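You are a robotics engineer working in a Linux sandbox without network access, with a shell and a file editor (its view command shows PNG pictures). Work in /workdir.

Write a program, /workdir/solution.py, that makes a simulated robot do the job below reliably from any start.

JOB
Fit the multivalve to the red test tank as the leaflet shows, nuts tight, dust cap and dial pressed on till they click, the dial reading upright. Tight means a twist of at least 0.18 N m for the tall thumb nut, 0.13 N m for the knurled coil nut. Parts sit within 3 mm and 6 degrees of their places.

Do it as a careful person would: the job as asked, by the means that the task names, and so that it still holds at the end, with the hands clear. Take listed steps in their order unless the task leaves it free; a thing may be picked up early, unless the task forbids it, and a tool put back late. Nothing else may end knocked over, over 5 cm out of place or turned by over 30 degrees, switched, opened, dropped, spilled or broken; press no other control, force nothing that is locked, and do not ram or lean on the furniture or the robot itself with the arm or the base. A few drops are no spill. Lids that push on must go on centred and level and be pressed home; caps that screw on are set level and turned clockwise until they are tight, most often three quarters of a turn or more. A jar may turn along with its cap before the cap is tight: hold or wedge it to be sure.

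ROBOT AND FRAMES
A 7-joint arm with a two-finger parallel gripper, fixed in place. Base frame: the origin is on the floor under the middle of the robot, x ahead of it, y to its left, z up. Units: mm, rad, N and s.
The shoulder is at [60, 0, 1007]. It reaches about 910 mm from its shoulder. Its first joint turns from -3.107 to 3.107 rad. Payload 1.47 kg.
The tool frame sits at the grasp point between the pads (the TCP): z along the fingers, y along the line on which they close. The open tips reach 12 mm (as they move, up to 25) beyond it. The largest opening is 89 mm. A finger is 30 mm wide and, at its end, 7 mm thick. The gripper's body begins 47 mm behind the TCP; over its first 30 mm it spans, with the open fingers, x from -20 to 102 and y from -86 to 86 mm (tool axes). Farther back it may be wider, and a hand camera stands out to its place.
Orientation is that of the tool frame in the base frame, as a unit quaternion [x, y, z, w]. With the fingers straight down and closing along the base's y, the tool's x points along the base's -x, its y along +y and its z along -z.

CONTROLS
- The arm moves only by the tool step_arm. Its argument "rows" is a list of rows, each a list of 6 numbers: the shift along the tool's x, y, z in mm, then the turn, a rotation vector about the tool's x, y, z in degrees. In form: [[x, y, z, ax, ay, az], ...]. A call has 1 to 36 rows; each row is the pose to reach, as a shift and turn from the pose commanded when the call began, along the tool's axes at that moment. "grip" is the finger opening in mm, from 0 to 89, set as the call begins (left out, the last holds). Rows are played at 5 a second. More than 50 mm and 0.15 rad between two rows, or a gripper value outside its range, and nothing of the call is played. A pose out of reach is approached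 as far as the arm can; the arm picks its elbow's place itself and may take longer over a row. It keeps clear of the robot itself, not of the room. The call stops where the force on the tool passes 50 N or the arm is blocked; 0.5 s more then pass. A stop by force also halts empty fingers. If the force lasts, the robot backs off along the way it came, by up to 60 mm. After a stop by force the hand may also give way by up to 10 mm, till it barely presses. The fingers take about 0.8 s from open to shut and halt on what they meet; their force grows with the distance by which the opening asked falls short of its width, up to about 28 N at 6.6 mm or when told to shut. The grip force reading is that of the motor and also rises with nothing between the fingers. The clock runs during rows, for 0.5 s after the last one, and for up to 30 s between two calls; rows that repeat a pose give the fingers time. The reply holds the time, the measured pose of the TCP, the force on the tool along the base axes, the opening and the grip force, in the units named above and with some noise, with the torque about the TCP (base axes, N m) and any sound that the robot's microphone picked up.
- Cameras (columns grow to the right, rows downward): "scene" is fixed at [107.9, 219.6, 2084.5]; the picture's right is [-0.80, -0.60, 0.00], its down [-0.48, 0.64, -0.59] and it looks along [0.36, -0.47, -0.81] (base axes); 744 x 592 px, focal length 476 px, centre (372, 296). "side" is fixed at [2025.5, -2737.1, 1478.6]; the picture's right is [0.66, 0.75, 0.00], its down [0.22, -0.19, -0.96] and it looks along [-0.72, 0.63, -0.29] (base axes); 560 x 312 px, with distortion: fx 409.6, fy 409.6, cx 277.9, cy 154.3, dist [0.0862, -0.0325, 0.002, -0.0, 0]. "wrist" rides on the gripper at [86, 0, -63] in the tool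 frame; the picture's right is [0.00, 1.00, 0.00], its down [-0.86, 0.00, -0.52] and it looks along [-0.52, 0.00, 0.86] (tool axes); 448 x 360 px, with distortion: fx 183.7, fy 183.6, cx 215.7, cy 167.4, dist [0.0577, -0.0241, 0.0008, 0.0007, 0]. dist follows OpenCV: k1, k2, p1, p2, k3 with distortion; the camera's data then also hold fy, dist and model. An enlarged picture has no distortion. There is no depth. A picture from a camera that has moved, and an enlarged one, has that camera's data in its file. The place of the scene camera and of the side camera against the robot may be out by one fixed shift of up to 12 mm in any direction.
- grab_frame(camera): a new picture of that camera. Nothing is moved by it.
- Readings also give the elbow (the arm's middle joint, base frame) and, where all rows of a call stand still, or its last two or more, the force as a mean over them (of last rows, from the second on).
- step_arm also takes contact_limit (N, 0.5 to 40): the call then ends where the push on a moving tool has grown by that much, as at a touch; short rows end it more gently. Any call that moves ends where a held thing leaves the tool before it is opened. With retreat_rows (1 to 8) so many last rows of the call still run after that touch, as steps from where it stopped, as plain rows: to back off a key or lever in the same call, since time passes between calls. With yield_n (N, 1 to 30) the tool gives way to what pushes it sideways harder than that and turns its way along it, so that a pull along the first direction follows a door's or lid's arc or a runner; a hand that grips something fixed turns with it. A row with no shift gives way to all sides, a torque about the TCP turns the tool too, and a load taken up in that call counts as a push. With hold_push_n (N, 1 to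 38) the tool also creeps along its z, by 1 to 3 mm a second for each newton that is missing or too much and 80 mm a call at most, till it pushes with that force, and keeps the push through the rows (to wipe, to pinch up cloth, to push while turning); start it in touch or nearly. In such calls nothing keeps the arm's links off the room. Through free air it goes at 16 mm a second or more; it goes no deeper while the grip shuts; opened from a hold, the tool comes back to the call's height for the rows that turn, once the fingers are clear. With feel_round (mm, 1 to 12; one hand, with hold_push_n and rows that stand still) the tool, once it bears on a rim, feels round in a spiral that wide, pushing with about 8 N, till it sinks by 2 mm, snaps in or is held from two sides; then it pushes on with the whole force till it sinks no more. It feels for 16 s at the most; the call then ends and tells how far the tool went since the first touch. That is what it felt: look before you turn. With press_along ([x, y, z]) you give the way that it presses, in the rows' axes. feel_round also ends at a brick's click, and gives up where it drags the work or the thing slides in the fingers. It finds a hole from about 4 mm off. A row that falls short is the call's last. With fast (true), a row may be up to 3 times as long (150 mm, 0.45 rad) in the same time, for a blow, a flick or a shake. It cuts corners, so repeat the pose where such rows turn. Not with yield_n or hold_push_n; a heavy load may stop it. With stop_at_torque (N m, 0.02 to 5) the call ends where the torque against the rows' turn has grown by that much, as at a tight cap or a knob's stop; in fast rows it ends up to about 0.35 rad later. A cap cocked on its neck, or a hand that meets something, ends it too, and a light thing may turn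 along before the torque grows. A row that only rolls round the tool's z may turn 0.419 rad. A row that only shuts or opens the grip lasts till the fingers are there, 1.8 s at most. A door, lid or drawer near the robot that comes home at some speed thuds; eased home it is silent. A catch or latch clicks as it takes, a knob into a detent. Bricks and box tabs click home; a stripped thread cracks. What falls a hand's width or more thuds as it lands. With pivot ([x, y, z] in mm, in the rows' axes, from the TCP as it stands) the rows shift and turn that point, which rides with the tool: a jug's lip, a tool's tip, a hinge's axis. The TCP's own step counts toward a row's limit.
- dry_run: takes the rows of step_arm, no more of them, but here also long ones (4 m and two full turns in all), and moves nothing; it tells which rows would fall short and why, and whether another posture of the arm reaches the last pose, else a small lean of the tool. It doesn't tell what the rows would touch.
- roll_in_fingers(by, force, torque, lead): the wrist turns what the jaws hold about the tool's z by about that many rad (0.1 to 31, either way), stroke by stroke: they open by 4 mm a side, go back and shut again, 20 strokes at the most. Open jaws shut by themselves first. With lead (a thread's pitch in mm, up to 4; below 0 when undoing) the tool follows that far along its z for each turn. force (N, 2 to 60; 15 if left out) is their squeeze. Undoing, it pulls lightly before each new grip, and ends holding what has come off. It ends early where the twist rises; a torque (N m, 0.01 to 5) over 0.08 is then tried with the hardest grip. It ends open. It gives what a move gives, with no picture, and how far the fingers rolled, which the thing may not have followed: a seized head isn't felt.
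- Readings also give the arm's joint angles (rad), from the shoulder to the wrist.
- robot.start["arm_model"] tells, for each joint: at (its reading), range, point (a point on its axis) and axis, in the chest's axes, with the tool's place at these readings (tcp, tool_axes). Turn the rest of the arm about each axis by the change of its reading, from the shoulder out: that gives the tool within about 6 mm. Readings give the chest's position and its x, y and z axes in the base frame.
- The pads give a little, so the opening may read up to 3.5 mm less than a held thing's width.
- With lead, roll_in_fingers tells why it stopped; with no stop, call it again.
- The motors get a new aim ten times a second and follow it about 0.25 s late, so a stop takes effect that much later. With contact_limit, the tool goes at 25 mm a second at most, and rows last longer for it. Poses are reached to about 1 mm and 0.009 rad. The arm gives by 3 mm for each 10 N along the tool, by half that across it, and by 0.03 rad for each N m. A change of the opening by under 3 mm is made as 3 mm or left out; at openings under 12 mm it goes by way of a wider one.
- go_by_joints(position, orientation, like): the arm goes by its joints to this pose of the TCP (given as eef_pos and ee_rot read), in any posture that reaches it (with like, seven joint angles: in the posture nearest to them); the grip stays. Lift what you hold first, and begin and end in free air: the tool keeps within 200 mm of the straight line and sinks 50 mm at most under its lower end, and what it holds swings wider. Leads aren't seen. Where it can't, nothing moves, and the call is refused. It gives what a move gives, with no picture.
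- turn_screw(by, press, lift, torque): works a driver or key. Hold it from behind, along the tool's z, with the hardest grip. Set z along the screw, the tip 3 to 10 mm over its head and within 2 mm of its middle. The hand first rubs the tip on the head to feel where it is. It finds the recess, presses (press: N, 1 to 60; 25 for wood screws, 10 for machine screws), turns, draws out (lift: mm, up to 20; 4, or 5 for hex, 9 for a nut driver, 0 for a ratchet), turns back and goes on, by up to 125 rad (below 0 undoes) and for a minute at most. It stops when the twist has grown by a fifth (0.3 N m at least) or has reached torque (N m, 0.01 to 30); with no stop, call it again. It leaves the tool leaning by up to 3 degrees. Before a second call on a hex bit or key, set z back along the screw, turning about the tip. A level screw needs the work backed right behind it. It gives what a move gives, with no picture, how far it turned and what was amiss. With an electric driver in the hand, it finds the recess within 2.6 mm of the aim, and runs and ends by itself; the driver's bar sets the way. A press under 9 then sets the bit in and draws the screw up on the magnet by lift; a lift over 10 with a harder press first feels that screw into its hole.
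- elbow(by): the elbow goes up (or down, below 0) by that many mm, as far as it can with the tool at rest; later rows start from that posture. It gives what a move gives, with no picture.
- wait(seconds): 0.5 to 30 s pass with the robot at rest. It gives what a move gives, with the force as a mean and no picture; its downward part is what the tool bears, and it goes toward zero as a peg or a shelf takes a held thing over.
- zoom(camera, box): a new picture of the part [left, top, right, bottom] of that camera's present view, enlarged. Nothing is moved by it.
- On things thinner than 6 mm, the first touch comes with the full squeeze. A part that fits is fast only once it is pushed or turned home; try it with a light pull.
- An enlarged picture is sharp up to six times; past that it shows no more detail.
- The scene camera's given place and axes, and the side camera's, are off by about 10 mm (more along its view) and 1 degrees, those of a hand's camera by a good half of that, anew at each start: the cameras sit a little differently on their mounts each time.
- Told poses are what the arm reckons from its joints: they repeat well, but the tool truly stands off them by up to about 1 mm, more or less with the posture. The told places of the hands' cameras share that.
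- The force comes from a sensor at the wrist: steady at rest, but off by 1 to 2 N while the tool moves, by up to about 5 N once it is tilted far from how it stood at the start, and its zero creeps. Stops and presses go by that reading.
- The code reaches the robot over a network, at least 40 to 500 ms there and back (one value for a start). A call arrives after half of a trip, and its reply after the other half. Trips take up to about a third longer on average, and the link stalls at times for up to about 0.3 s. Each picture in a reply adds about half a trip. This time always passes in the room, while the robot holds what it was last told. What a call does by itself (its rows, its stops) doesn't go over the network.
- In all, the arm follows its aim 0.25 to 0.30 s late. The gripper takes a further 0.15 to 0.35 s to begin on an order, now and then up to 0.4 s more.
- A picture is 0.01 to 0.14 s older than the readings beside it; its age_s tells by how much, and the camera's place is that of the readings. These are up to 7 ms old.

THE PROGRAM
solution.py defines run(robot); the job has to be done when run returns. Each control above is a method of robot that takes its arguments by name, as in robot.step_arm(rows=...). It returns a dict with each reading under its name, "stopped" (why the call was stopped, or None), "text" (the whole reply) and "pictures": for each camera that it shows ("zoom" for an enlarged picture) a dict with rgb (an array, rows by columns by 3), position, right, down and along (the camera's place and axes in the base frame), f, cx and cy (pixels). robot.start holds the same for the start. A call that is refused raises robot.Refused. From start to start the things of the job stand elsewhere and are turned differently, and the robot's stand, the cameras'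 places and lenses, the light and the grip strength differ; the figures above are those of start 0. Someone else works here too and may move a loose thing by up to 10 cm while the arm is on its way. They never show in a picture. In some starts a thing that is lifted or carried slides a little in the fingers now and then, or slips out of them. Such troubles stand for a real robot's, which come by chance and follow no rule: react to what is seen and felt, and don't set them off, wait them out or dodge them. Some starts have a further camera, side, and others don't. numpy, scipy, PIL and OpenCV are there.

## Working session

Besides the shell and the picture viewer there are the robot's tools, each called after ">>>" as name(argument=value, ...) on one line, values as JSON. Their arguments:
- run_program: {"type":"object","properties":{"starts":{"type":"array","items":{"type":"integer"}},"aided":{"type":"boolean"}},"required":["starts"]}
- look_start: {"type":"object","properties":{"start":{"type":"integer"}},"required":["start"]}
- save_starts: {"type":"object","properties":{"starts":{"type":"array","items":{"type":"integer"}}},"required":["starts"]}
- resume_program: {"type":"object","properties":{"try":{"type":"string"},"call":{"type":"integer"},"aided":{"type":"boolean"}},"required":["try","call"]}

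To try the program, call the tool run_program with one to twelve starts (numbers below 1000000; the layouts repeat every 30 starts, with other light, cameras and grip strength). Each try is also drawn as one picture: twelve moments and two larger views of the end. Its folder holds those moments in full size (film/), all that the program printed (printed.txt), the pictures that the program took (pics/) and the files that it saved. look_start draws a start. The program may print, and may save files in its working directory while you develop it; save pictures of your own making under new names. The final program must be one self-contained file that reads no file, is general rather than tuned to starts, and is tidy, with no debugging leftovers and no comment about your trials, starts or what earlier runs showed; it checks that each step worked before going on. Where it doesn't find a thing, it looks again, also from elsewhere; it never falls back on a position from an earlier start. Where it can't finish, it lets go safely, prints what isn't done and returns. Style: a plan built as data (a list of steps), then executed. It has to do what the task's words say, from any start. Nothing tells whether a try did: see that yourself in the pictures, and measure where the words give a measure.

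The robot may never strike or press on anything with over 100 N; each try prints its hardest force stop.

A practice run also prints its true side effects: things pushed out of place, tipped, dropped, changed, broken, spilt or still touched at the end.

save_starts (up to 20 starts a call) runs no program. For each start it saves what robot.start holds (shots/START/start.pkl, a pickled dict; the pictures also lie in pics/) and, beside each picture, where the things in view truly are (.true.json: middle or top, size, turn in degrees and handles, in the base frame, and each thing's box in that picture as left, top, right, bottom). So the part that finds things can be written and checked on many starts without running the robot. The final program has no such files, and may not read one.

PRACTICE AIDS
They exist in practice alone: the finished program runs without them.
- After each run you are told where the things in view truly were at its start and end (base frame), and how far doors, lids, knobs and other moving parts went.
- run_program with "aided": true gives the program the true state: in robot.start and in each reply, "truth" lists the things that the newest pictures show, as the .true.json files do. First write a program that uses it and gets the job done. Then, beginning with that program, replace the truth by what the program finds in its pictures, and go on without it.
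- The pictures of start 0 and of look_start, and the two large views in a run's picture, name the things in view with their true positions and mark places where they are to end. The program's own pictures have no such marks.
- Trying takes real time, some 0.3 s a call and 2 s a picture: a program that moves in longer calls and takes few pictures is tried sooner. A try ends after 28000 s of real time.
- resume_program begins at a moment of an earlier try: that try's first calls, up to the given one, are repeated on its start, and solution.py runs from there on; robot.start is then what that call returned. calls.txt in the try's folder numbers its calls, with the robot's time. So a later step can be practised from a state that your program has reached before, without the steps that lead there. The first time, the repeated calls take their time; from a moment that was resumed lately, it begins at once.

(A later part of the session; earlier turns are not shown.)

```bash
cd /workdir && cat src/80_planner.py
```

```text
# ---------------------------------------------------------------- choosing grasps

SPINS = turn(Z, circle(24))
# Tilt, place along the pads, depth on them, width and cost: squarely, or with the fingers' corners.
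RING_GRASPS = ((0, 0, 0, 12, 0), *((side * tilt, -side * along, *rest) for side in (1, -1) for tilt, along, *rest in
                                   ((25, 6, 4, 10, 8), (45, 10, 6, 9, 12), (15, 11, 0, 9, 14), (30, 12, -0.5, 8, 18))))
REGRASP_COST = 5.0
VALVE_STROKE = 68.0


@dataclass
class Grasps:
    """Ways to take a part, by sort (rows) and by spin about its axis (columns).

    tools holds the tool's poses and pivots the middles of what it grips, both in the part's frame;
    final marks the grasps that can mount the part.
    """
    tools: np.ndarray
    pivots: np.ndarray
    widths: np.ndarray
    costs: np.ndarray
    final: np.ndarray


def grasp_family(frames, widths, costs, final, tilt, along, depth):
    """Grasps that close along the frames' y, with the frames' origin at along and depth on the pads."""
    size = (len(tilt), len(SPINS))
    widths, costs, final = (np.broadcast_to(values, size) for values in (widths, costs, final))
    tips = np.array([tip_reach(width) for width in widths[0]])
    tools = frames @ turn(Y, tilt)[:, None] @ shift(-along[:, None], 0, depth[:, None] - tips)
    return tools, np.broadcast_to(place(frames), size + (3,)), widths, costs, final


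def centred(frames, points):
    """The frames, each moved along its y to the middle of the points, and the points' widths that way."""
    sides = apply(inverse(frames), points)[..., 1]
    return frames @ shift(0, (sides.max(1) + sides.min(1)) / 2, 0), np.ptp(sides, axis=1)


def band_grasps(frames, widths, span, costs=0.0, firm=True, square=False):
    """Grasps across a band of that span round the frames' z.

    Only those at the firm spins can mount the part, and with square only those that are not tilted.
    """
    tilt, along, depth = choices(wrap(circle(48)), (-13, -10, -5, 0, 5, 10, 13), (4.5, 6, 8, 10, 13, 17, 22.5))
    band = np.linspace(-0.5, 0.5, 21) * span
    across, back = along[:, None] + np.outer(np.sin(tilt), band), depth[:, None] + np.outer(np.cos(tilt), band)
    covered = ((np.abs(across) < 13.5) & (back > 2.3) & (back < 36)).mean(1) * span
    share = np.minimum(covered / min(span, 11.0), 1)
    tilt, along, depth, share = (values[share > 0.45] for values in (tilt, along, depth, share))
    costs = costs + (3 * (1 - share) + 30 * np.maximum(0.7 - share, 0) + (along / 16) ** 2)[:, None]
    final = (np.abs(tilt) + np.abs(along) < 0.01) if square else np.abs(tilt) < 60 * DEG
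    return grasp_family(frames, widths, costs, final[:, None] & firm, tilt, along, depth)


@lru_cache(maxsize=None)
def grasps_of(kind):
    """The ring is taken by its wall, other parts across; also by their ends, or the valve by its post or rim."""
    level = SPINS @ turn(X, np.pi)
    if kind is SEAL:
        tilt, along, depth, width, cost = np.transpose(RING_GRASPS)
        frames = raised(level, 1.7) @ shift(0, 21.3, 0)
        square = tilt[:, None] == 0
        return Grasps(*grasp_family(frames, width[:, None], cost[:, None], square, tilt * DEG, along, depth))

    frames, widths, costs, firm = raised(level, np.mean(kind.band)), 2 * kind.radius, 0.0, True
    if kind is MAGNET:
        frames, widths = centred(frames, hull_of(COIL))
        # A pad that meets the plug askew turns the coil.
        costs = np.select([np.abs(SPINS[:, 0, 0]) > 0.99, np.abs(SPINS[:, 0, 0]) < 0.3], [0, 1], 3)
        firm = costs < 3
    families = [band_grasps(frames, widths, np.ptp(kind.band), costs, firm, square=kind in (NUT, KNOB))]
    if kind is NUT:
        foot = band_grasps(raised(level, 1.6), 21.8, 2.8, costs=4.0)
        families.append([values[axis(foot[0])[:, 0, 2] > 0.4] for values in foot])
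    if kind is BODY:
        families.append(band_grasps(shift(*COIL_POST, 24) @ level, 12.0, 17.0, costs=25.0))
        tilt, along, depth = choices(np.arange(-60, 61, 15) * DEG, (-6.0, 0.0, 6.0), (5.0, 9.0))
        frames = SPINS @ shift(0, kind.radius - 3, np.mean(kind.band)) @ turn(X, np.pi / 2)
        families.append(grasp_family(frames, np.ptp(kind.band), 35 - depth[:, None], False, tilt, along, depth))
    else:
        along, depth = choices((-8.0, -4.0, 0.0, 4.0, 8.0), (3.5, 7.0))
        frames = raised(SPINS, kind.height / 2) @ turn(X, np.pi / 2)
        costs = 1 + (along[:, None] / 10) ** 2
        families.append(grasp_family(frames, kind.height, costs, False, 0 * along, along, depth))
    grasps = Grasps(*map(np.concatenate, zip(*families)))
    for tools, width, costs in zip(grasps.tools, grasps.widths[:, 0], grasps.costs) if kind is BODY else ():
        hand = hand_points(*[min(round(width) + 16, 89)] * 2)
        costs[(distance_to(VALVE, np.eye(4), apply(tools, hand[:, :3])) - hand[:, 3:].sum(1)).min(1) < 2.5] = np.inf
    return grasps


@dataclass
class Station:
    """A pose for a part, with the height of the straight stroke into it and out of it.

    At a threaded seat the fingers will sweep all round, and the hand may lean a little to reach it.
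    Where slanting fingers would meet the bench first, the part may be let go higher by up to slack.
    """
    pose: np.ndarray
    stroke: float = 28.0
    final: bool = False
    threaded: bool = False
    slack: float = 0.0


@dataclass
class Move:
    """A grasp (the tool's pose in the part's frame) and the station to which it takes the part."""
    grasp: np.ndarray
    pivot: np.ndarray
    width: float
    station: Station


class Planner:
    """Finds grasps that suit both the place where a part lies and the place where it is to go."""

    def __init__(self, arm, bench):
        self.arm, self.bench = arm, bench
        self.variety = 0.0
        self.random = np.random.default_rng(0)

    def varied(self, costs):
        """The costs, shaken by as much as the setbacks so far call for another choice."""
        return costs + self.variety * self.random.random(costs.shape)

    def within_reach(self, tools, station):
        """The tool poses, leant about the station's axis at the stroke's end where a thread needs that."""
        if not station.threaded:
            return tools
        high = raised(tools.reshape(-1, 4, 4), station.stroke)
        pivots = apply(inverse(tools.reshape(-1, 4, 4)), place(station.pose)[None])[:, 0]
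        return raised(self.arm.leaning(high, pivots, FULL_STRETCH - 2), -station.stroke).reshape(tools.shape)

    def rate(self, tools, widths, station, solids, wanted=True):
        """Costs of tool poses (sorts by spins) at a station; infinite where a pose is not possible."""
        lean = between(axis(tools), -Z)
        usable = wanted & (lean < 58 * DEG)
        tools, lean = self.within_reach(tools[usable], station), lean[usable]
        widths = np.broadcast_to(widths, usable.shape)[usable].round()
        strain = (0.5 * (self.arm.posture(tools).strain + self.arm.posture(raised(tools, station.stroke)).strain)
                  + (lean / (40 * DEG)) ** 2 + (tools[:, 2, 1] / 0.25) ** 2)
        if station.threaded:
            extra = between(axis(tools), -Z) / DEG
            strain += np.where(extra < 5.1, (extra / 2) ** 2, np.inf)
        crowding = np.zeros(len(tools))
        for width in np.unique(widths):
            chosen = np.flatnonzero(np.isfinite(strain) & (widths == width))
            opening = min(width + (12 if station.threaded else 6), 89)
            room, height = self.bench.clearance(tools[chosen], opening, solids, width=width)
            cost = 14 * np.exp(-np.maximum(room, -1) / 1.8) + 3 * np.exp(-np.maximum(height, 0) / 1.2)
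            sunk = np.maximum(1.4 - height, 0)
            crowding[chosen] = np.where((room > -0.5) & (sunk <= station.slack), cost + 1.5 * sunk, np.inf)
        costs = np.stack([np.full(usable.shape, np.inf), np.zeros(usable.shape)])
        costs[:, usable] = strain, crowding
        return costs[0] + (costs[1].max(-1, keepdims=True) if station.threaded else costs[1])

    def costs_at(self, part, station, wanted=True):
        grasps = grasps_of(part.kind)
        wanted = wanted & np.isfinite(grasps.costs) & (grasps.final | (not station.final))
        return self.rate(station.pose @ grasps.tools, grasps.widths, station, self.bench.solids(part), wanted)

    def costs_to_take(self, part):
        """The costs of the grasps where the part lies."""
        station = Station(part.pose, VALVE_STROKE if part.kind is BODY else Station.stroke)
        return self.costs_at(part, station) + grasps_of(part.kind).costs

    def free_spots(self, point, *without):
        """Up to three free places on the bench within easy reach: two near the point, then the roomiest."""
        bench = self.bench
        x, y = choices(*(np.arange(low + 55, high - 55, 12.0) for low, high in zip(*WORK_AREA)))
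        spots = apply(bench.tank, np.c_[x, y, 0 * x - TANK_HEIGHT])[y < 130]
        room = bench.distance(spots + 10 * Z, bench.solids(*without), 140)
        ways = point + (spots - point)[:, None] * np.linspace(0, 1, 8)[:, None] * (1, 1, 0)
        costs = self.varied((np.maximum(110 - bench.margin(spots), 0) / 30) ** 2 + np.where(room > 38, 0, np.inf)
                            + ((length((spots - self.arm.shoulder)[:, :2]) - 500) / 130) ** 2)
        near = (length(spots - point) / 150 * bench.hazard(ways + 30 * Z).mean(1)
                + length(spots - place(bench.tank)) / 300 + (np.maximum(90 - room, 0) / 28) ** 2)
        found = []
        for wish in (near, near, ((140 - room) / 28) ** 2):
            if np.isfinite(costs.min()):
                found.append(spots[(costs + wish).argmin()])
                near[length(spots - found[-1]) < 60] = np.inf
        return found

    def ways_by_bench(self, part, here, there, to_beat):
        """Costs and stations for setting a small part down, upright or on its side, to take it anew."""
        kind, grasps, options = part.kind, grasps_of(part.kind), []

        def add(pose, onward):
            station = Station(pose, slack=14.0)
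            costs = self.costs_at(part, station, np.isfinite(here).any(1, keepdims=True)).min(1, keepdims=True)
            # A part that cannot be set down squarely can still be laid aside.
            options.append((here + np.minimum(costs, 100) + REGRASP_COST + onward, station))

        def best():
            return min([to_beat] + [costs.min() for costs, _ in options])

        from_upright = (there + grasps.costs).min() + 1
        least = here.min() + from_upright + 2 * REGRASP_COST
        for spot in self.free_spots(part.middle, part):
            if best() < least + (4 if options else -4):
                break
            add(shift(spot), from_upright)
            if kind is SEAL or best() < least + 7:
                continue
            slanted = np.abs(np.abs(axis(grasps.tools)[..., 2]) - 0.7) < 0.15
            standing = self.costs_at(part, options[-1][1], slanted).min(1, keepdims=True) + grasps.costs
            lying = shift(spot) @ resting_poses(kind)[-1][::2]
            onward = [(self.costs_at(part, Station(pose), np.isfinite(standing)) + standing).min() for pose in lying]
            for k in np.argsort(onward)[:3]:
                add(lying[k], onward[k] + REGRASP_COST + from_upright)
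        return options

    def ways_to_turn(self, valve, here, there, to_beat):
        """Costs and stations for laying a toppled valve down another way round."""
        bench, onward, options = self.bench, there + grasps_of(BODY).costs, []
        own = np.r_[place(valve.pose)[:2], bench.level]
        for spot in (own, *self.free_spots(own, valve)) if to_beat > 60 else ():
            for pose in shift(spot) @ np.concatenate(resting_poses(BODY))[::3]:
                station = Station(pose, VALVE_STROKE)
                if bench.distance(apply(pose, hull_of(VALVE)), bench.solids(valve), 20).min() > 8:
                    later = (self.costs_at(valve, station, np.isfinite(onward)) + onward).min()
                    options.append((here + self.costs_at(valve, station, np.isfinite(here + later)) + later, station))
        return options

    def moves(self, part, goal, direct, detours):
        """Moves that take the part to the goal or to a better place for taking it anew, the best first.

        Each of the detours already made weighs against one more that does not leave the part upright.
        """
        kind, grasps = part.kind, grasps_of(part.kind)
        here, there = self.varied(self.costs_to_take(part)), self.costs_at(part, goal)
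        at_once = here + (there if kind.keyed else there.min(1, keepdims=True)) + (0 if direct else np.inf)
        ways = self.ways_to_turn if kind is BODY else self.ways_by_bench
        options = [(costs + REGRASP_COST * detours * (axis(station.pose)[2] < 0.9), station)
                   for costs, station in [(at_once, goal), *ways(part, here, there, at_once.min())]]
        while True:
            costs, station = min(options, key=lambda option: option[0].min())
            index = np.unravel_index(costs.argmin(), costs.shape)
            if not np.isfinite(costs[index]):
                return
            yield Move(grasps.tools[index], grasps.pivots[index], grasps.widths[index], station)
            alike = dot(grasps.tools[..., :3, :3], grasps.tools[index][:3, :3]).sum(-1) > 1 + 2 * np.cos(17 * DEG)
            costs[alike] = np.inf

    def drags(self, part):
        """Moves that pinch a cramped part, however it lies, and pull it along the bench into the open."""
        if part.kind in (SEAL, BODY) or part.middle[2] > self.bench.level + 30:
            return
        bench, solids, hull = self.bench, self.bench.solids(part), apply(part.pose, hull_of(part.shape))
        frames, widths = centred(shift(part.middle) @ pointing_down(circle(24)), hull)
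        tilt, along, depth = choices(np.arange(-45, 46, 15) * DEG, (-13, -9, -5, 0, 5, 9, 13), (0, 4))
        tools, _, widths, _, _ = grasp_family(frames, widths, 0.0, False, tilt, along, depth)
        flimsy = (along / 6) ** 2 - depth / 2
        costs = self.varied(self.rate(tools, widths, Station(part.pose), solids) + flimsy[:, None])
        ways = 45 * turn(Z, circle(16))[:, :3, 0]
        gains = np.array([np.minimum(bench.distance(end, solids, 60), bench.margin(end)).min()
                          for end in hull + ways[:, None]])
        for index in np.argsort(costs, axis=None)[:np.isfinite(costs).sum()][:30]:
            tool, width = tools.reshape(-1, 4, 4)[index], widths.flat[index]
            for way in ways[np.argsort(-gains)][:(gains > 12).sum()]:
                path = shift(np.outer(np.linspace(0, 1, 8), way)) @ tool
                room, _ = bench.clearance(path, width + 6, solids, apply(inverse(tool), hull))
                if room.min() > min(room[0], 2) - 1 and np.isfinite(self.arm.posture(raised(path, 28)).strain).all():
                    yield Move(inverse(part.pose) @ tool, np.zeros(3), width, Station(shift(way) @ part.pose))
                    break
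```

```bash
cd /workdir && cat src/85_hand.py
```

```text
# ---------------------------------------------------------------- taking and setting down

class Hand:
    """Takes parts up and sets them down, and knows how the held part sits in the fingers."""

    def __init__(self, arm, eye, bench, planner):
        self.arm, self.eye, self.bench, self.planner = arm, eye, bench, planner
        self.part = self.held = self.move = None
        self.failed = []

    @property
    def part_pose(self):
        return self.arm.pose @ self.held

    def holds(self):
        """Tells whether the part is still between the fingers."""
        with suppress(Dropped):
            self.arm.grip(0)
        return self.arm.opening > 3

    def holds_as_taken(self):
        """Tells whether the fingers still have the part by the place where they took it."""
        return self.holds() and abs(self.arm.opening - self.move.width) < 5

    def opening_for(self, tool, width, solids, spares):
        """The widest of the openings, given as spares over the width, that there is room for."""
        for opening in np.minimum(width + np.array(spares), 89):
            if self.bench.clearance(tool[None], opening, solids, width=width)[0][0] > 3.5:
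                break
        return opening

    def way_out(self, tool, part):
        """Poses that take the open fingers from the tool's pose up until they are clear of the part."""
        up = unit(Z - tool[:3, 1] * tool[2, 1])
        tips = apply(tool, [(x, y, 25) for x in (-15, 15) for y in (-12, 12)])
        rise = apply(part.pose, hull_of(part.shape))[:, 2].max() + 7 - tips[:, 2].min()
        poses = shift(np.outer(np.linspace(0.2, 1, 5), up * max(rise, 10) / up[2])) @ tool
        return self.arm.leaning(poses, (0, 0, 20), FULL_STRETCH - 2)

    def close_up(self, kind, pose):
        return self.eye.close(middle_of(kind.shape, pose), radius_of(kind.shape) + 12)

    def reach_round(self, part, kind, grasp, width):
        """Brings the open fingers round a part; tells whether there was a way to it."""
        arm, bench = self.arm, self.bench
        tool, solids = part.pose @ grasp, bench.solids(part)
        if any(length(miss[:3]) < 6 and length(miss[3:]) < 0.25 for miss in (gap(old, tool) for old in self.failed)):
            return False
        opening = self.opening_for(tool, width, solids, (12,) if kind is SEAL else (16, 12, 9, 6))
        way = self.way_out(tool, part)
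        room, _ = bench.clearance(np.array([tool, *way]), opening, bench.solids() if kind is BODY else solids)
        if room.min() < min(room[0] - 1, 1):
            return False
        arm.grip(opening)
        if not bench.travel(way[-1]) or not arm.reaches([tool]):
            return False
        fit = locate(self.close_up(kind, part.pose), part.shape, part.pose, grid(0.75, 3.75, 3.75, 0),
                     resting_slack(kind, part.pose), solids)
        if fit.count > 40:
            if fit.quality < 0.45:
                raise Setback(f"the {kind.name} is no longer where it was seen")
            part.pose = fit.pose
        tool = part.pose @ grasp
        arm.go(self.way_out(tool, part)[-1:])
        touched = arm.lower(raised(tool, -2.7), 2.0, 9) if kind is SEAL else arm.lower(tool, 4.0, 4.5)
        if touched and length(place(arm.pose) - place(tool)) > 3:
            self.failed.append(tool)
            raise Setback(f"something is in the way to the {kind.name}")
        return True

    def take(self, part, move):
        """Grips a part and lifts it off; tells whether there was a way to it."""
        arm, kind = self.arm, part.kind
        if not self.reach_round(part, kind, move.grasp, move.width):
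            return False
        opening = arm.opening
        arm.grip(0)
        if not -(6 if kind is MAGNET else 3) < arm.opening + 0.4 - move.width < 3:
            self.failed.append(arm.pose)
            arm.grip(opening)
            raise Setback(f"the {kind.name} did not come between the fingers")
        tool, miss = arm.pose, gap(arm.pose, part.pose @ move.grasp)[:3]
        self.part, self.move, self.held = part, move, shift(miss * (1, 0, 1)) @ inverse(move.grasp)
        self.bench.things.remove(part)
        if arm.follow([raised(arm.aim, VALVE_STROKE if kind is BODY else 8)], 5, contact_limit=20):
            self.failed.append(tool)
            arm.step([tool] * 2, loaded=True)
            self.let_go(part.pose)
            raise Setback(f"the {kind.name} is stuck")
        return True

    def drag(self, part, move):
        """Pinches a part and pulls it along the bench to the move's station; tells whether there was a way to it."""
        arm = self.arm
        if not self.reach_round(part, part.kind, move.grasp, move.width):
            return False
        start, opening = arm.aim, arm.opening
        arm.grip(0)
        with suppress(Dropped):
            arm.follow([shift(place(move.station.pose) - place(part.pose) + Z) @ start], 5, contact_limit=8)
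        arm.step([arm.aim] * 2, grip=opening)
        part.pose = shift((place(arm.aim) - place(start)) * (1, 1, 0)) @ part.pose
        arm.go(self.way_out(arm.aim, part), stride=12)
        return True

    def look(self, picture):
        """Measures anew how the held part sits in the fingers; tells whether it was made out.

        Where the part's size leaves its distance open, a part that has shifted is taken to
        have slid downwards. The tilt of a small part does not show from its end.
        """
        kind, tool, solids = self.part.kind, picture.tool, self.bench.solids()
        pose, grip, closing = tool @ self.held, self.move.pivot, tool[:3, 1]
        sight, down = (unit(way - closing * (way @ closing)) for way in (apply(pose, grip) - picture.eye, -Z))
        axes = turn(turn_between(axis(tool), sight)) @ tool
        tilts = kind is BODY or abs(sight @ axis(pose)) < 0.92

        def fit(start, depth=3.0):
            slack = np.array([1.5, 0.8, depth, 0.01, 0.03, 0.01]) * (1, 1, 1, tilts, tilts, tilts)
            frame = put_at(axes, apply(start, grip))
            return refine([picture], kind.shape, start, slack, solids, (1.5, 1, 0.7, 0.6), frame)

        turned = swung(pose, np.outer(np.arange(-30, 31, 5) * DEG if tilts else [0], closing), apply(pose, grip))
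        shifts = np.transpose(choices(np.arange(0, 16, 1.5), (-3, -1.5, 0, 1.5, 3), (-1.5, 0, 1.5)))
        tries = search([picture], kind.shape, turned, shifts @ [down, axes[:3, 0], closing], 1.5, solids, 3)
        stayed, moved = fit(pose), max((fit(start) for _, start in tries), key=lambda other: other.evidence)
        best = moved if moved.evidence > 1.2 * stayed.evidence + 3 else stayed
        way, share = apply(best.pose, grip) - apply(pose, grip), down @ axes[:3, 0]
        slide = (way @ axes[:3, 0]) / share if abs(share) > 0.3 else 0.0
        doubt = 0.0 if kind is BODY else 0.5 * length(apply(pose, grip) - picture.eye) / kind.radius
        depth = np.clip((slide > 2.5) * slide * (down @ sight) - way @ sight, -doubt, doubt)
        best = fit(shift(sight * depth) @ best.pose, 0.0)
        if best.quality > 0.42:
            self.held = inverse(tool) @ (dial_turned(picture, best.pose, 6) if kind is GAUGE else best.pose)
        return best.quality > 0.42

    def tool_for(self, pose):
        """The tool's pose that has the held part at a pose, leant about the part where the reach needs it."""
        return self.arm.leaning((pose @ inverse(self.held))[None], place(self.held), FULL_STRETCH - 2)[0]

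    def carry(self, station, height):
        """Brings the held part to a height over the station; returns the spin with which it arrives.

        A part that has slid may let the fingertips touch down first, so those poses only cost more.
        """
        arm, bench, kind = self.arm, self.bench, self.part.kind
        spins = SPINS[:1] if kind.keyed and station.final or kind is BODY else SPINS
        tools = station.pose @ spins @ inverse(self.held)
        level, higher = self.planner.rate(raised(tools, [[0], [5]]), self.move.width, station, bench.solids())
        costs = np.minimum(level, higher + 15) + 0.3 * length(gap(arm.aim, tools)[:, 3:])
        if station.threaded:
            costs += np.abs(wrap(arm.bearing(place(tools)) - yaw_of(tools)) + 1.0)
        for k in np.argsort(costs)[:6]:
            end = self.tool_for(raised(station.pose @ spins[k], height))
            if np.isfinite(costs[k]) and bench.travel(end, apply(self.held, hull_of(kind.shape))):
                return spins[k]
        raise Setback(f"there is no way to carry the {kind.name}")

    def feel_in(self):
        """Feels round with the held part; tells whether it has sunk into something or is held by it."""
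        arm = self.arm
        down = (-arm.pose[2, :3]).round(3).tolist()
        found = arm.call("step_arm", rows=[[0] * 6] * 3, hold_push_n=6, feel_round=3, press_along=down)
        arm.call("step_arm", rows=[[0] * 6] * 5, hold_push_n=1, press_along=down)
        return any(word in found for word in ("sank", "snap", "two sides"))

    def set_down(self, station):
        """Puts the held part at the station and returns it."""
        arm, kind = self.arm, self.part.kind
        height = VALVE_STROKE if kind is BODY else 20
        pose = station.pose @ self.carry(station, height)
        if not self.look(self.close_up(kind, self.part_pose)):
            raise Setback(f"the {kind.name} has turned in the fingers")
        early = max(-self.bench.clearance(self.tool_for(pose)[None], arm.opening, [])[1][0], 0)
        arm.go([self.tool_for(raised(pose, height - 3))])
        arm.lower(self.tool_for(raised(pose, early - 9)), 2.5, 13)
        if kind is BODY and place(self.part_pose)[2] > place(pose)[2] + 8:
            self.feel_in()
        if place(self.part_pose)[2] > place(pose)[2] + early + 8:
            arm.go([self.tool_for(raised(pose, height + early))], stride=12)
            raise Setback(f"the {kind.name} does not come down")
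        return self.let_go(put_at(pose, np.r_[place(self.part_pose)[:2], place(pose)[2]]))

    def take_aside(self):
        """Brings the held part, however it hangs in the fingers, over a free spot, if there is a way to one."""
        arm, bench = self.arm, self.bench
        grip, hull = apply(self.held, self.move.pivot), apply(self.held, hull_of(self.part.shape))
        size = length(hull - grip).max() + 5
        ball = grip + size * np.array([X, -X, Y, -Y, -Z]) @ arm.pose[:3, :3]
        turned = turn(Z, np.array([0, 1, -1, 2, -2, 3, -3, 4]) * 45 * DEG) @ put_at(arm.aim, np.zeros(3)) @ shift(-grip)
        tools = [tool for spot in self.planner.free_spots(place(arm.pose))[::-1] for tool in shift(spot) @ turned]
        for load, tool in ((load, tool) for load in (ball, hull) for tool in tools):
            room, _ = bench.clearance(raised(tool, 10)[None], min(arm.opening + 16, 89), bench.solids())
            if room[0] > 0 and np.isfinite(arm.posture(tool).strain) and bench.travel(raised(tool, size + 8), load):
                return

    def lay_down(self):
        """Lowers the hand until what it holds meets something, and opens it."""
        arm = self.arm
        _, height = self.bench.clearance(arm.aim[None], arm.opening, [])
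        arm.lower(raised(arm.aim, 1.5 - height[0]), 2.5, 30)
        arm.grip(arm.opening + 16)

    def let_go(self, pose):
        """Leaves the held part at a pose, draws the hand off it and returns it."""
        arm, part = self.arm, self.part
        spares = (8,) if part.shape is RING else (12, 9, 6)
        arm.grip(self.opening_for(arm.pose, self.move.width, self.bench.solids(), spares))
        part.pose, self.part = pose, None
        self.bench.things.append(part)
        arm.go(self.way_out(arm.aim, part), stride=12)
        return part
```

```bash
cd /workdir && cat src/99_plan.py
```

```text
# ---------------------------------------------------------------- the plan

@dataclass(frozen=True)
class Step:
    """One step of the leaflet.

    seat is the part's place in the valve's frame. entry is the height over the seat at which the part
    first meets what it goes on, rest the height at which it stays until it is pressed or screwed home.
    A part that comes down to within play of its rest has gone on.
    """
    name: str
    kind: Kind
    seat: tuple
    entry: float
    rest: float
    play: float = 0.0
    click: bool = False
    twist: float = 0.0


PLAN = (
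    Step("seal ring round the collar", SEAL, (0, 0, -VALVE_SEAT), entry=4.0, rest=3.0, play=10.0),
    Step("multivalve on the studs", BODY, (0, 0, 0), entry=54.0, rest=0.0, play=4.0),
    Step("first thumb nut tight", NUT, (STUDS[0], 0, 0), entry=7.0, rest=5.3, twist=0.18),
    Step("second thumb nut tight", NUT, (STUDS[1], 0, 0), entry=7.0, rest=5.3, twist=0.18),
    Step("dust cap clicked on", CAP, (*FILLER, 11.0), entry=9.5, rest=1.2, play=3.0, click=True),
    Step("dial clicked on upright", GAUGE, (*DIAL_BOSS, 14.8), entry=5.6, rest=1.2, play=2.2, click=True),
    Step("coil on its post", MAGNET, (*COIL_POST, 6.5), entry=33.5, rest=0.4, play=6.0),
    Step("coil nut tight", KNOB, (*COIL_POST, 33.5), entry=6.5, rest=5.5, twist=0.13),
)


def station_of(step, seat):
    if step.twist:
        return Station(seat, step.entry + 3, final=True, threaded=True)
    return Station(raised(seat, step.rest), step.entry + 10 - step.rest, final=True)


class Fitter:
    """Carries out the steps of the plan and checks each of them."""

    def __init__(self, robot):
        self.arm = arm = Arm(robot)
        self.eye = eye = Eye(robot, arm)
        self.bench = bench = Bench(arm, find_tank(arm, eye))
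        self.scout = Scout(arm, eye, bench, [step.kind for step in PLAN])
        self.planner = Planner(arm, bench)
        self.hand = Hand(arm, eye, bench, self.planner)
        self.base = bench.things[0]
        self.mounted = {}
        self.run_down = set()
        self.stray = None
        self.clearings = iter(range(7))
        self.mishaps = (*MISHAPS, robot.Refused)
        self.scout.overview()

    def valve_on(self, pose):
        """The valve's frame for a pose of the base, which is the tank until the valve is on."""
        return pose if self.base.shape is VALVE else raised(pose, VALVE_SEAT)

    def seat_of(self, step):
        return self.valve_on(self.base.pose) @ shift(step.seat)

    def sight_seat(self, step, picture, part, pose):
        """The step's seat as the picture shows it, with the step's part at the given pose."""
        base = self.base
        others = self.bench.solids(base, part) + [(part.shape, pose)]
        fit = refine([picture], base.shape, base.pose, (1.5, 1.5, 0.7, 0.005, 0.005, 0.01), others, (2, 1.2, 0.8, 0.6))
        return self.valve_on(fit.pose if fit.quality > 0.3 else base.pose) @ shift(step.seat)

    def seat_picture(self, step, height):
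        point = place(self.seat_of(step)) + Z * (height + step.kind.height) / 2
        return self.eye.close(point + 0.2 * (place(self.base.pose) - point), 100 if step.kind is BODY else 55)

    def take(self, part, goal, direct, detours=0):
        """Takes the part in the best way there is; returns the station that the grasp is meant for."""
        for move in islice(self.planner.moves(part, goal, direct, detours), 10):
            if self.hand.take(part, move):
                return move.station
        if any(self.hand.drag(part, move) for move in islice(self.planner.drags(part), 6)):
            raise Setback(f"the {part.kind.name} had to be pulled into the open")
        raise Setback(f"there is no way to take the {part.kind.name}")

    def shut_in(self):
        """A step and its part, if the valve and its fittings would leave too little room to take that."""
        bench = self.bench
        for index, step in list(enumerate(PLAN))[2:]:
            fittings = [Thing(earlier.kind.shape, self.seat_of(earlier)) for earlier in PLAN[1:index]]
            for part in bench.parts([step.kind]):
                if length(part.middle - place(bench.tank)) < 180:
                    now = self.planner.costs_to_take(part).min()
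                    bench.things += fittings
                    later = self.planner.costs_to_take(part).min()
                    del bench.things[-len(fittings):]
                    if later >= now + 3 and (np.isfinite(now) or any(self.planner.drags(part))):
                        return step, part
        return None, None

    def lay_out(self):
        """Finds all parts, and moves those away from the tank that would be shut in."""
        for _ in self.clearings:
            self.arm.grip(0)
            self.scout.search(lambda: not self.scout.missing())
            step, part = self.shut_in()
            if part is None:
                return
            if part := self.scout.inspect(part):
                self.hand.set_down(self.take(part, station_of(step, self.seat_of(step)), direct=False))

    def fetch(self, step):
        """Gets the step's part into a grasp that can mount it, setting it down on the way if need be."""
        goal = station_of(step, self.seat_of(step))
        part, self.stray = self.stray or self.scout.find(step.kind), None
        for detours in range(5):
            # Which way up a small part lies on the tank is not sure, so it is first put on the bench.
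            sure = step.kind in (SEAL, BODY) or part.middle[2] < self.bench.level + 40
            station = self.take(part, goal, sure, detours)
            if station is goal:
                return
            part = self.hand.set_down(station)
            if step.kind.keyed or not sure:
                part = self.scout.find(step.kind)
        raise Setback(f"the {step.kind.name} could not be brought into a good grasp")

    def line_up(self, step, spin, height):
        """Corrects the held part's place over its seat by eye; returns the seat."""
        arm, hand = self.arm, self.hand
        for _ in range(3):
            picture = self.seat_picture(step, height)
            if not hand.look(picture) or (step.twist and between(axis(hand.held), -Z) > 5 * DEG):
                raise Setback(f"the {step.kind.name} has turned in the fingers")
            seat = self.sight_seat(step, picture, hand.part, hand.part_pose)
            tool = hand.tool_for(raised(seat @ spin, height))
            miss = gap(arm.pose, tool)
            arm.go([tool])
            if length(miss[:3]) < 3 and length(miss[3:]) < 3 * DEG:
                break
        return seat

    def thread_holds(self, zero):
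        """Gives the held nut a first turn, then tries it with a light pull."""
        arm, nut = self.arm, self.hand.part_pose
        arm.step(swung(arm.aim, np.outer(np.linspace(0.1, 0.5, 5), -axis(nut)), place(nut)), loaded=True)
        arm.step([raised(arm.pose, 4)] * 3, loaded=True)
        pull = zero[2] - arm.force[2]
        arm.step([raised(arm.aim, -3.5)] * 2, loaded=True)
        return pull > 2.5

    def goes_on(self, step, seat):
        """Lowers the held part onto the seat, feeling round if need be; tells whether it has gone on."""
        arm, hand, zero = self.arm, self.hand, self.arm.force

        def above_rest():
            return (place(hand.part_pose) - place(seat))[2] - step.rest

        arm.lower(raised(arm.aim, step.rest - step.entry - 10), 3.0, 13)
        if self.thread_holds(zero) if step.twist else above_rest() < step.play:
            return True
        sunk = hand.feel_in()
        if self.thread_holds(zero) if step.twist else above_rest() < step.play + 2 * sunk:
            return True
        # A part that cannot be lifted off again has caught on its seat.
        hover = raised(hand.part_pose, step.entry + 10 - step.rest - above_rest())
        arm.follow([hand.tool_for(hover)], 5, contact_limit=6)
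        return above_rest() + step.rest < step.entry + 4

    def mount(self, step):
        """Puts the held part on its seat and lets it go."""
        arm, hand, part = self.arm, self.hand, self.hand.part
        station, hover = station_of(step, self.seat_of(step)), step.entry + 10
        arm.sounds.clear()
        for _ in range(3):
            spin = hand.carry(station, hover - (place(station.pose) - place(self.seat_of(step)))[2])
            seat = self.line_up(step, spin, hover)
            tool = hand.tool_for(raised(seat @ spin, step.entry + 3))
            arm.go([tool], stride=5)
            arm.trim(tool)
            with suppress(Dropped):
                if not self.goes_on(step, seat):
                    continue
            part.kind, self.mounted[step] = None, part
            self.scout.wanted.remove(step.kind)
            hand.let_go(raised(self.seat_of(step), step.rest))
            return
        raise Setback(f"the {step.kind.name} does not go on")

    def fault(self, step, highest, spin):
        """Looks whether the step's part sits on its seat, or over it by up to a height, turned by at most spin.

        Returns None if it does, else the best fit of how it lies.
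        """
        kind, part, best = step.kind, self.mounted[step], None
        # None is the view from where the hand stands; the turn of the coil shows better from close by.
        for side in (0.0, 2.1, -2.1, None) if kind is MAGNET else (None, 0.0, 2.1, -2.1):
            seat = self.seat_of(step)
            if side is not None and not self.scout.visit(place(seat) + 10 * Z, 60, 170, 30 * DEG, side, without=[part]):
                continue
            picture = self.seat_picture(step, highest)
            seat = self.sight_seat(step, picture, part, raised(seat, highest))
            fit = locate(picture, kind.shape, raised(seat, highest / 2), grid(0.75, 3, 3, 1.5 + highest / 2),
                         (2, 2, 1.5, 0.04, 0.04, 0.05 * (kind in (BODY, MAGNET))), self.bench.solids(part))
            if kind is BODY:
                fit = max(fit, fit_hung(picture, seat, self.bench.solids(part)), key=lambda fit: fit.evidence)
            pose = dial_turned(picture, fit.pose, 180) if kind is GAUGE else fit.pose
            if kind is MAGNET:
                plug = plug_fit([picture], [pose], self.bench.solids(part))
                pose, fit.quality = plug.pose, fit.quality * (plug.evidence > 5)
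            # The distance shows only through the part's size, which is known to a third of a mm.
            doubts = np.linspace(-0.33, 0.33, 23)
            offsets = gap(seat, shift(np.outer(doubts, place(pose) - picture.eye) / kind.radius) @ pose)
            misses = length(offsets[:, :3] - np.outer(np.clip(offsets[:, 2], 0, highest), Z))
            k = (misses + 2 * np.abs(doubts)).argmin()
            fit.pose = nudged(self.seat_of(step), offsets[k])
            straight = length(offsets[k, 3:5]) < 4 * DEG and abs(offsets[k, 5]) < spin
            if fit.quality > 0.45 and misses[k] < 2 + highest / 5 and straight:
                part.pose = fit.pose
                return None
            best = fit if best is None or fit.quality > best.quality else best
        return best

    def check(self, step, highest):
        """Makes sure that the step's part sits right; one that does not counts as loose again."""
        fit = self.fault(step, highest, (5 if step.click and not highest else 3.2) * DEG)
        if fit is None:
            return
        part = self.mounted.pop(step)
        self.run_down.discard(step)
        self.scout.wanted.append(step.kind)
        part.kind, part.pose = step.kind, fit.pose
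        if fit.quality > 0.45:
            self.stray = part
        else:
            self.bench.things.remove(part)
            self.scout.forget(part.middle)
        raise Setback(f"the {step.kind.name} does not sit right")

    def press(self, step):
        """Presses the part with the shut fingertips until it clicks."""
        arm, bench, part = self.arm, self.bench, self.mounted[step]
        top = shift(apply(part.pose, (0, 0, step.kind.height)))
        tools = arm.leaning(top @ pointing_down(circle(24)) @ shift(0, 0, -10 - tip_reach(0)), (0, 0, 34))
        costs = self.planner.rate(raised(tools, -10)[None], 0.0, Station(top, 10), bench.solids(part))[0]
        costs += 0.3 * length(gap(arm.aim, tools)[:, 3:])
        arm.grip(0)
        tool = next((tools[k] for k in np.argsort(costs)[:6] if np.isfinite(costs[k]) and bench.travel(tools[k])), None)
        if tool is None:
            raise Setback(f"there is no way to press the {step.kind.name}")
        arm.trim(tool)
        zero = arm.force
        arm.lower(raised(arm.aim, -14), 3.0, 8)
        for _ in range(14):
            load = arm.force[2] - zero[2]
            if arm.heard("snap", "click") or load > 40:
                break
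            arm.push(min(load + 11, 46), zero)
        arm.step([raised(arm.pose, 0.3)] * 2, loaded=True)
        arm.go(self.hand.way_out(raised(arm.aim, 5), part))
        if not arm.heard("snap", "click"):
            raise Setback(f"the {step.kind.name} did not click")

    def screw(self, step):
        """Runs the nut down its thread, then twists it until the wrist measures more than is asked."""
        arm, kind, part = self.arm, step.kind, self.mounted[step]
        grasps, station = grasps_of(kind), station_of(step, self.seat_of(step))
        tools = station.pose @ grasps.tools
        costs = grasps.costs + self.planner.rate(tools, grasps.widths, station, self.bench.solids(part), grasps.final)
        costs += 0.5 * length(gap(arm.aim, tools.reshape(-1, 4, 4))[:, 3:]).reshape(costs.shape)
        part.pose = raised(station.pose, 0.0 if step in self.run_down else step.rest)
        for k in np.argsort(costs, axis=None)[:8]:
            grasp = inverse(station.pose) @ self.planner.within_reach(tools.reshape(-1, 4, 4)[k][None], station)[0]
            # The fingertips have to stay off what lies under the nut, or they would turn it along.
            grasp = raised(grasp, max(5 - apply(grasp, Z * tip_reach(2 * kind.radius))[2], 0))
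            if np.isfinite(costs.flat[k]) and self.hand.reach_round(part, kind, grasp, 2 * kind.radius):
                break
        else:
            raise Setback(f"there is no way to turn the {kind.name}")
        arm.trim(part.pose @ grasp)
        twist = 0.0
        for _ in range(4):
            if arm.call("roll_in_fingers", by=20.0, force=15, torque=round(1.4 * step.twist, 3), lead=1.0):
                part.pose = station.pose
                self.run_down.add(step)
                twist = self.twist_home(1.2 * step.twist)
                if twist > 1.2 * step.twist:
                    break
        arm.go(self.hand.way_out(arm.aim, part), stride=12)
        if twist <= 1.2 * step.twist:
            raise Setback(f"the {kind.name} is not tight")

    def twist_home(self, wanted):
        """Turns the nut between the fingers in small steps up to a twist; returns the twist reached."""
        arm = self.arm
        opening, zero, twist = arm.opening, arm.torque, 0.0
        arm.step([arm.aim] * 2, grip=0.0, loaded=True)
        for _ in range(6):
            if twist <= wanted:
                arm.step([arm.aim @ turn(Z * 0.03)] * 3, loaded=True)
                twist = (zero - arm.torque) @ axis(arm.pose)
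        arm.step([arm.aim] * 2, grip=opening, loaded=True)
        return twist

    def carry_out(self, step):
        if step not in self.mounted:
            if step is PLAN[0]:
                self.lay_out()
            self.fetch(step)
            self.mount(step)
        if step.click or step.twist:
            self.check(step, step.rest)
        if step.click:
            self.press(step)
        if step.twist:
            self.screw(step)
        self.check(step, 0.0)
        if step.kind is BODY:
            self.base = self.mounted[step]

    def recover(self):
        """Sets down what is still held, and brings the hand up."""
        arm, hand, part = self.arm, self.hand, self.hand.part
        if part:
            for _ in range(2):
                if part.kind is BODY and hand.holds_as_taken():
                    with suppress(Setback):
                        hand.set_down(Station(part.pose, VALVE_STROKE))
                        return
            # A valve that has slipped and is only caught by one of its fittings must not be carried on.
            if hand.holds_as_taken() if part.kind is BODY else hand.holds():
                hand.take_aside()
            if hand.holds():
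                hand.lay_down()
            hand.part = None
            self.scout.forget(place(arm.pose))
        arm.follow(arm.leaning(raised(arm.aim, np.arange(8.0, 49, 8)), (0, 0, 20), FULL_STRETCH - 2))

    def attempt(self, step):
        """Carries out a step, trying anew after each setback; tells whether it is done."""
        failures = 0
        for tries in range(30):
            self.planner.variety = np.clip(failures - 2, 0, 4)
            try:
                if tries:
                    self.recover()
                self.carry_out(step)
                print(f"Done: {step.name}.")
                return True
            except self.mishaps as setback:
                print(f"Setback: {setback}.")
                failures += not isinstance(setback, Dropped)
                if isinstance(setback, Missing) or failures > 15:
                    break
        return False

    def review(self):
        """Looks once more at the fittings that later steps could have turned."""
        for step in PLAN[2:]:
            with suppress(*self.mishaps):
                if step.kind.keyed and self.fault(step, 0.0, 5 * DEG):
                    print(f"Not done: the {step.kind.name} no longer sits right.")

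    def stand_clear(self):
        """Lets go of what is held and takes the hand away from the work."""
        for _ in range(3):
            with suppress(*self.mishaps):
                self.recover()
                self.scout.visit(place(self.bench.tank), 100, 300)
                return


def run(robot):
    try:
        fitter = Fitter(robot)
    except (*MISHAPS, robot.Refused) as setback:
        print(f"Nothing is done: {setback}.")
        return
    for index, step in enumerate(PLAN):
        if not fitter.attempt(step):
            print("Not done:", ", ".join(step.name for step in PLAN[index:]))
            break
    else:
        fitter.review()
    fitter.stand_clear()
```

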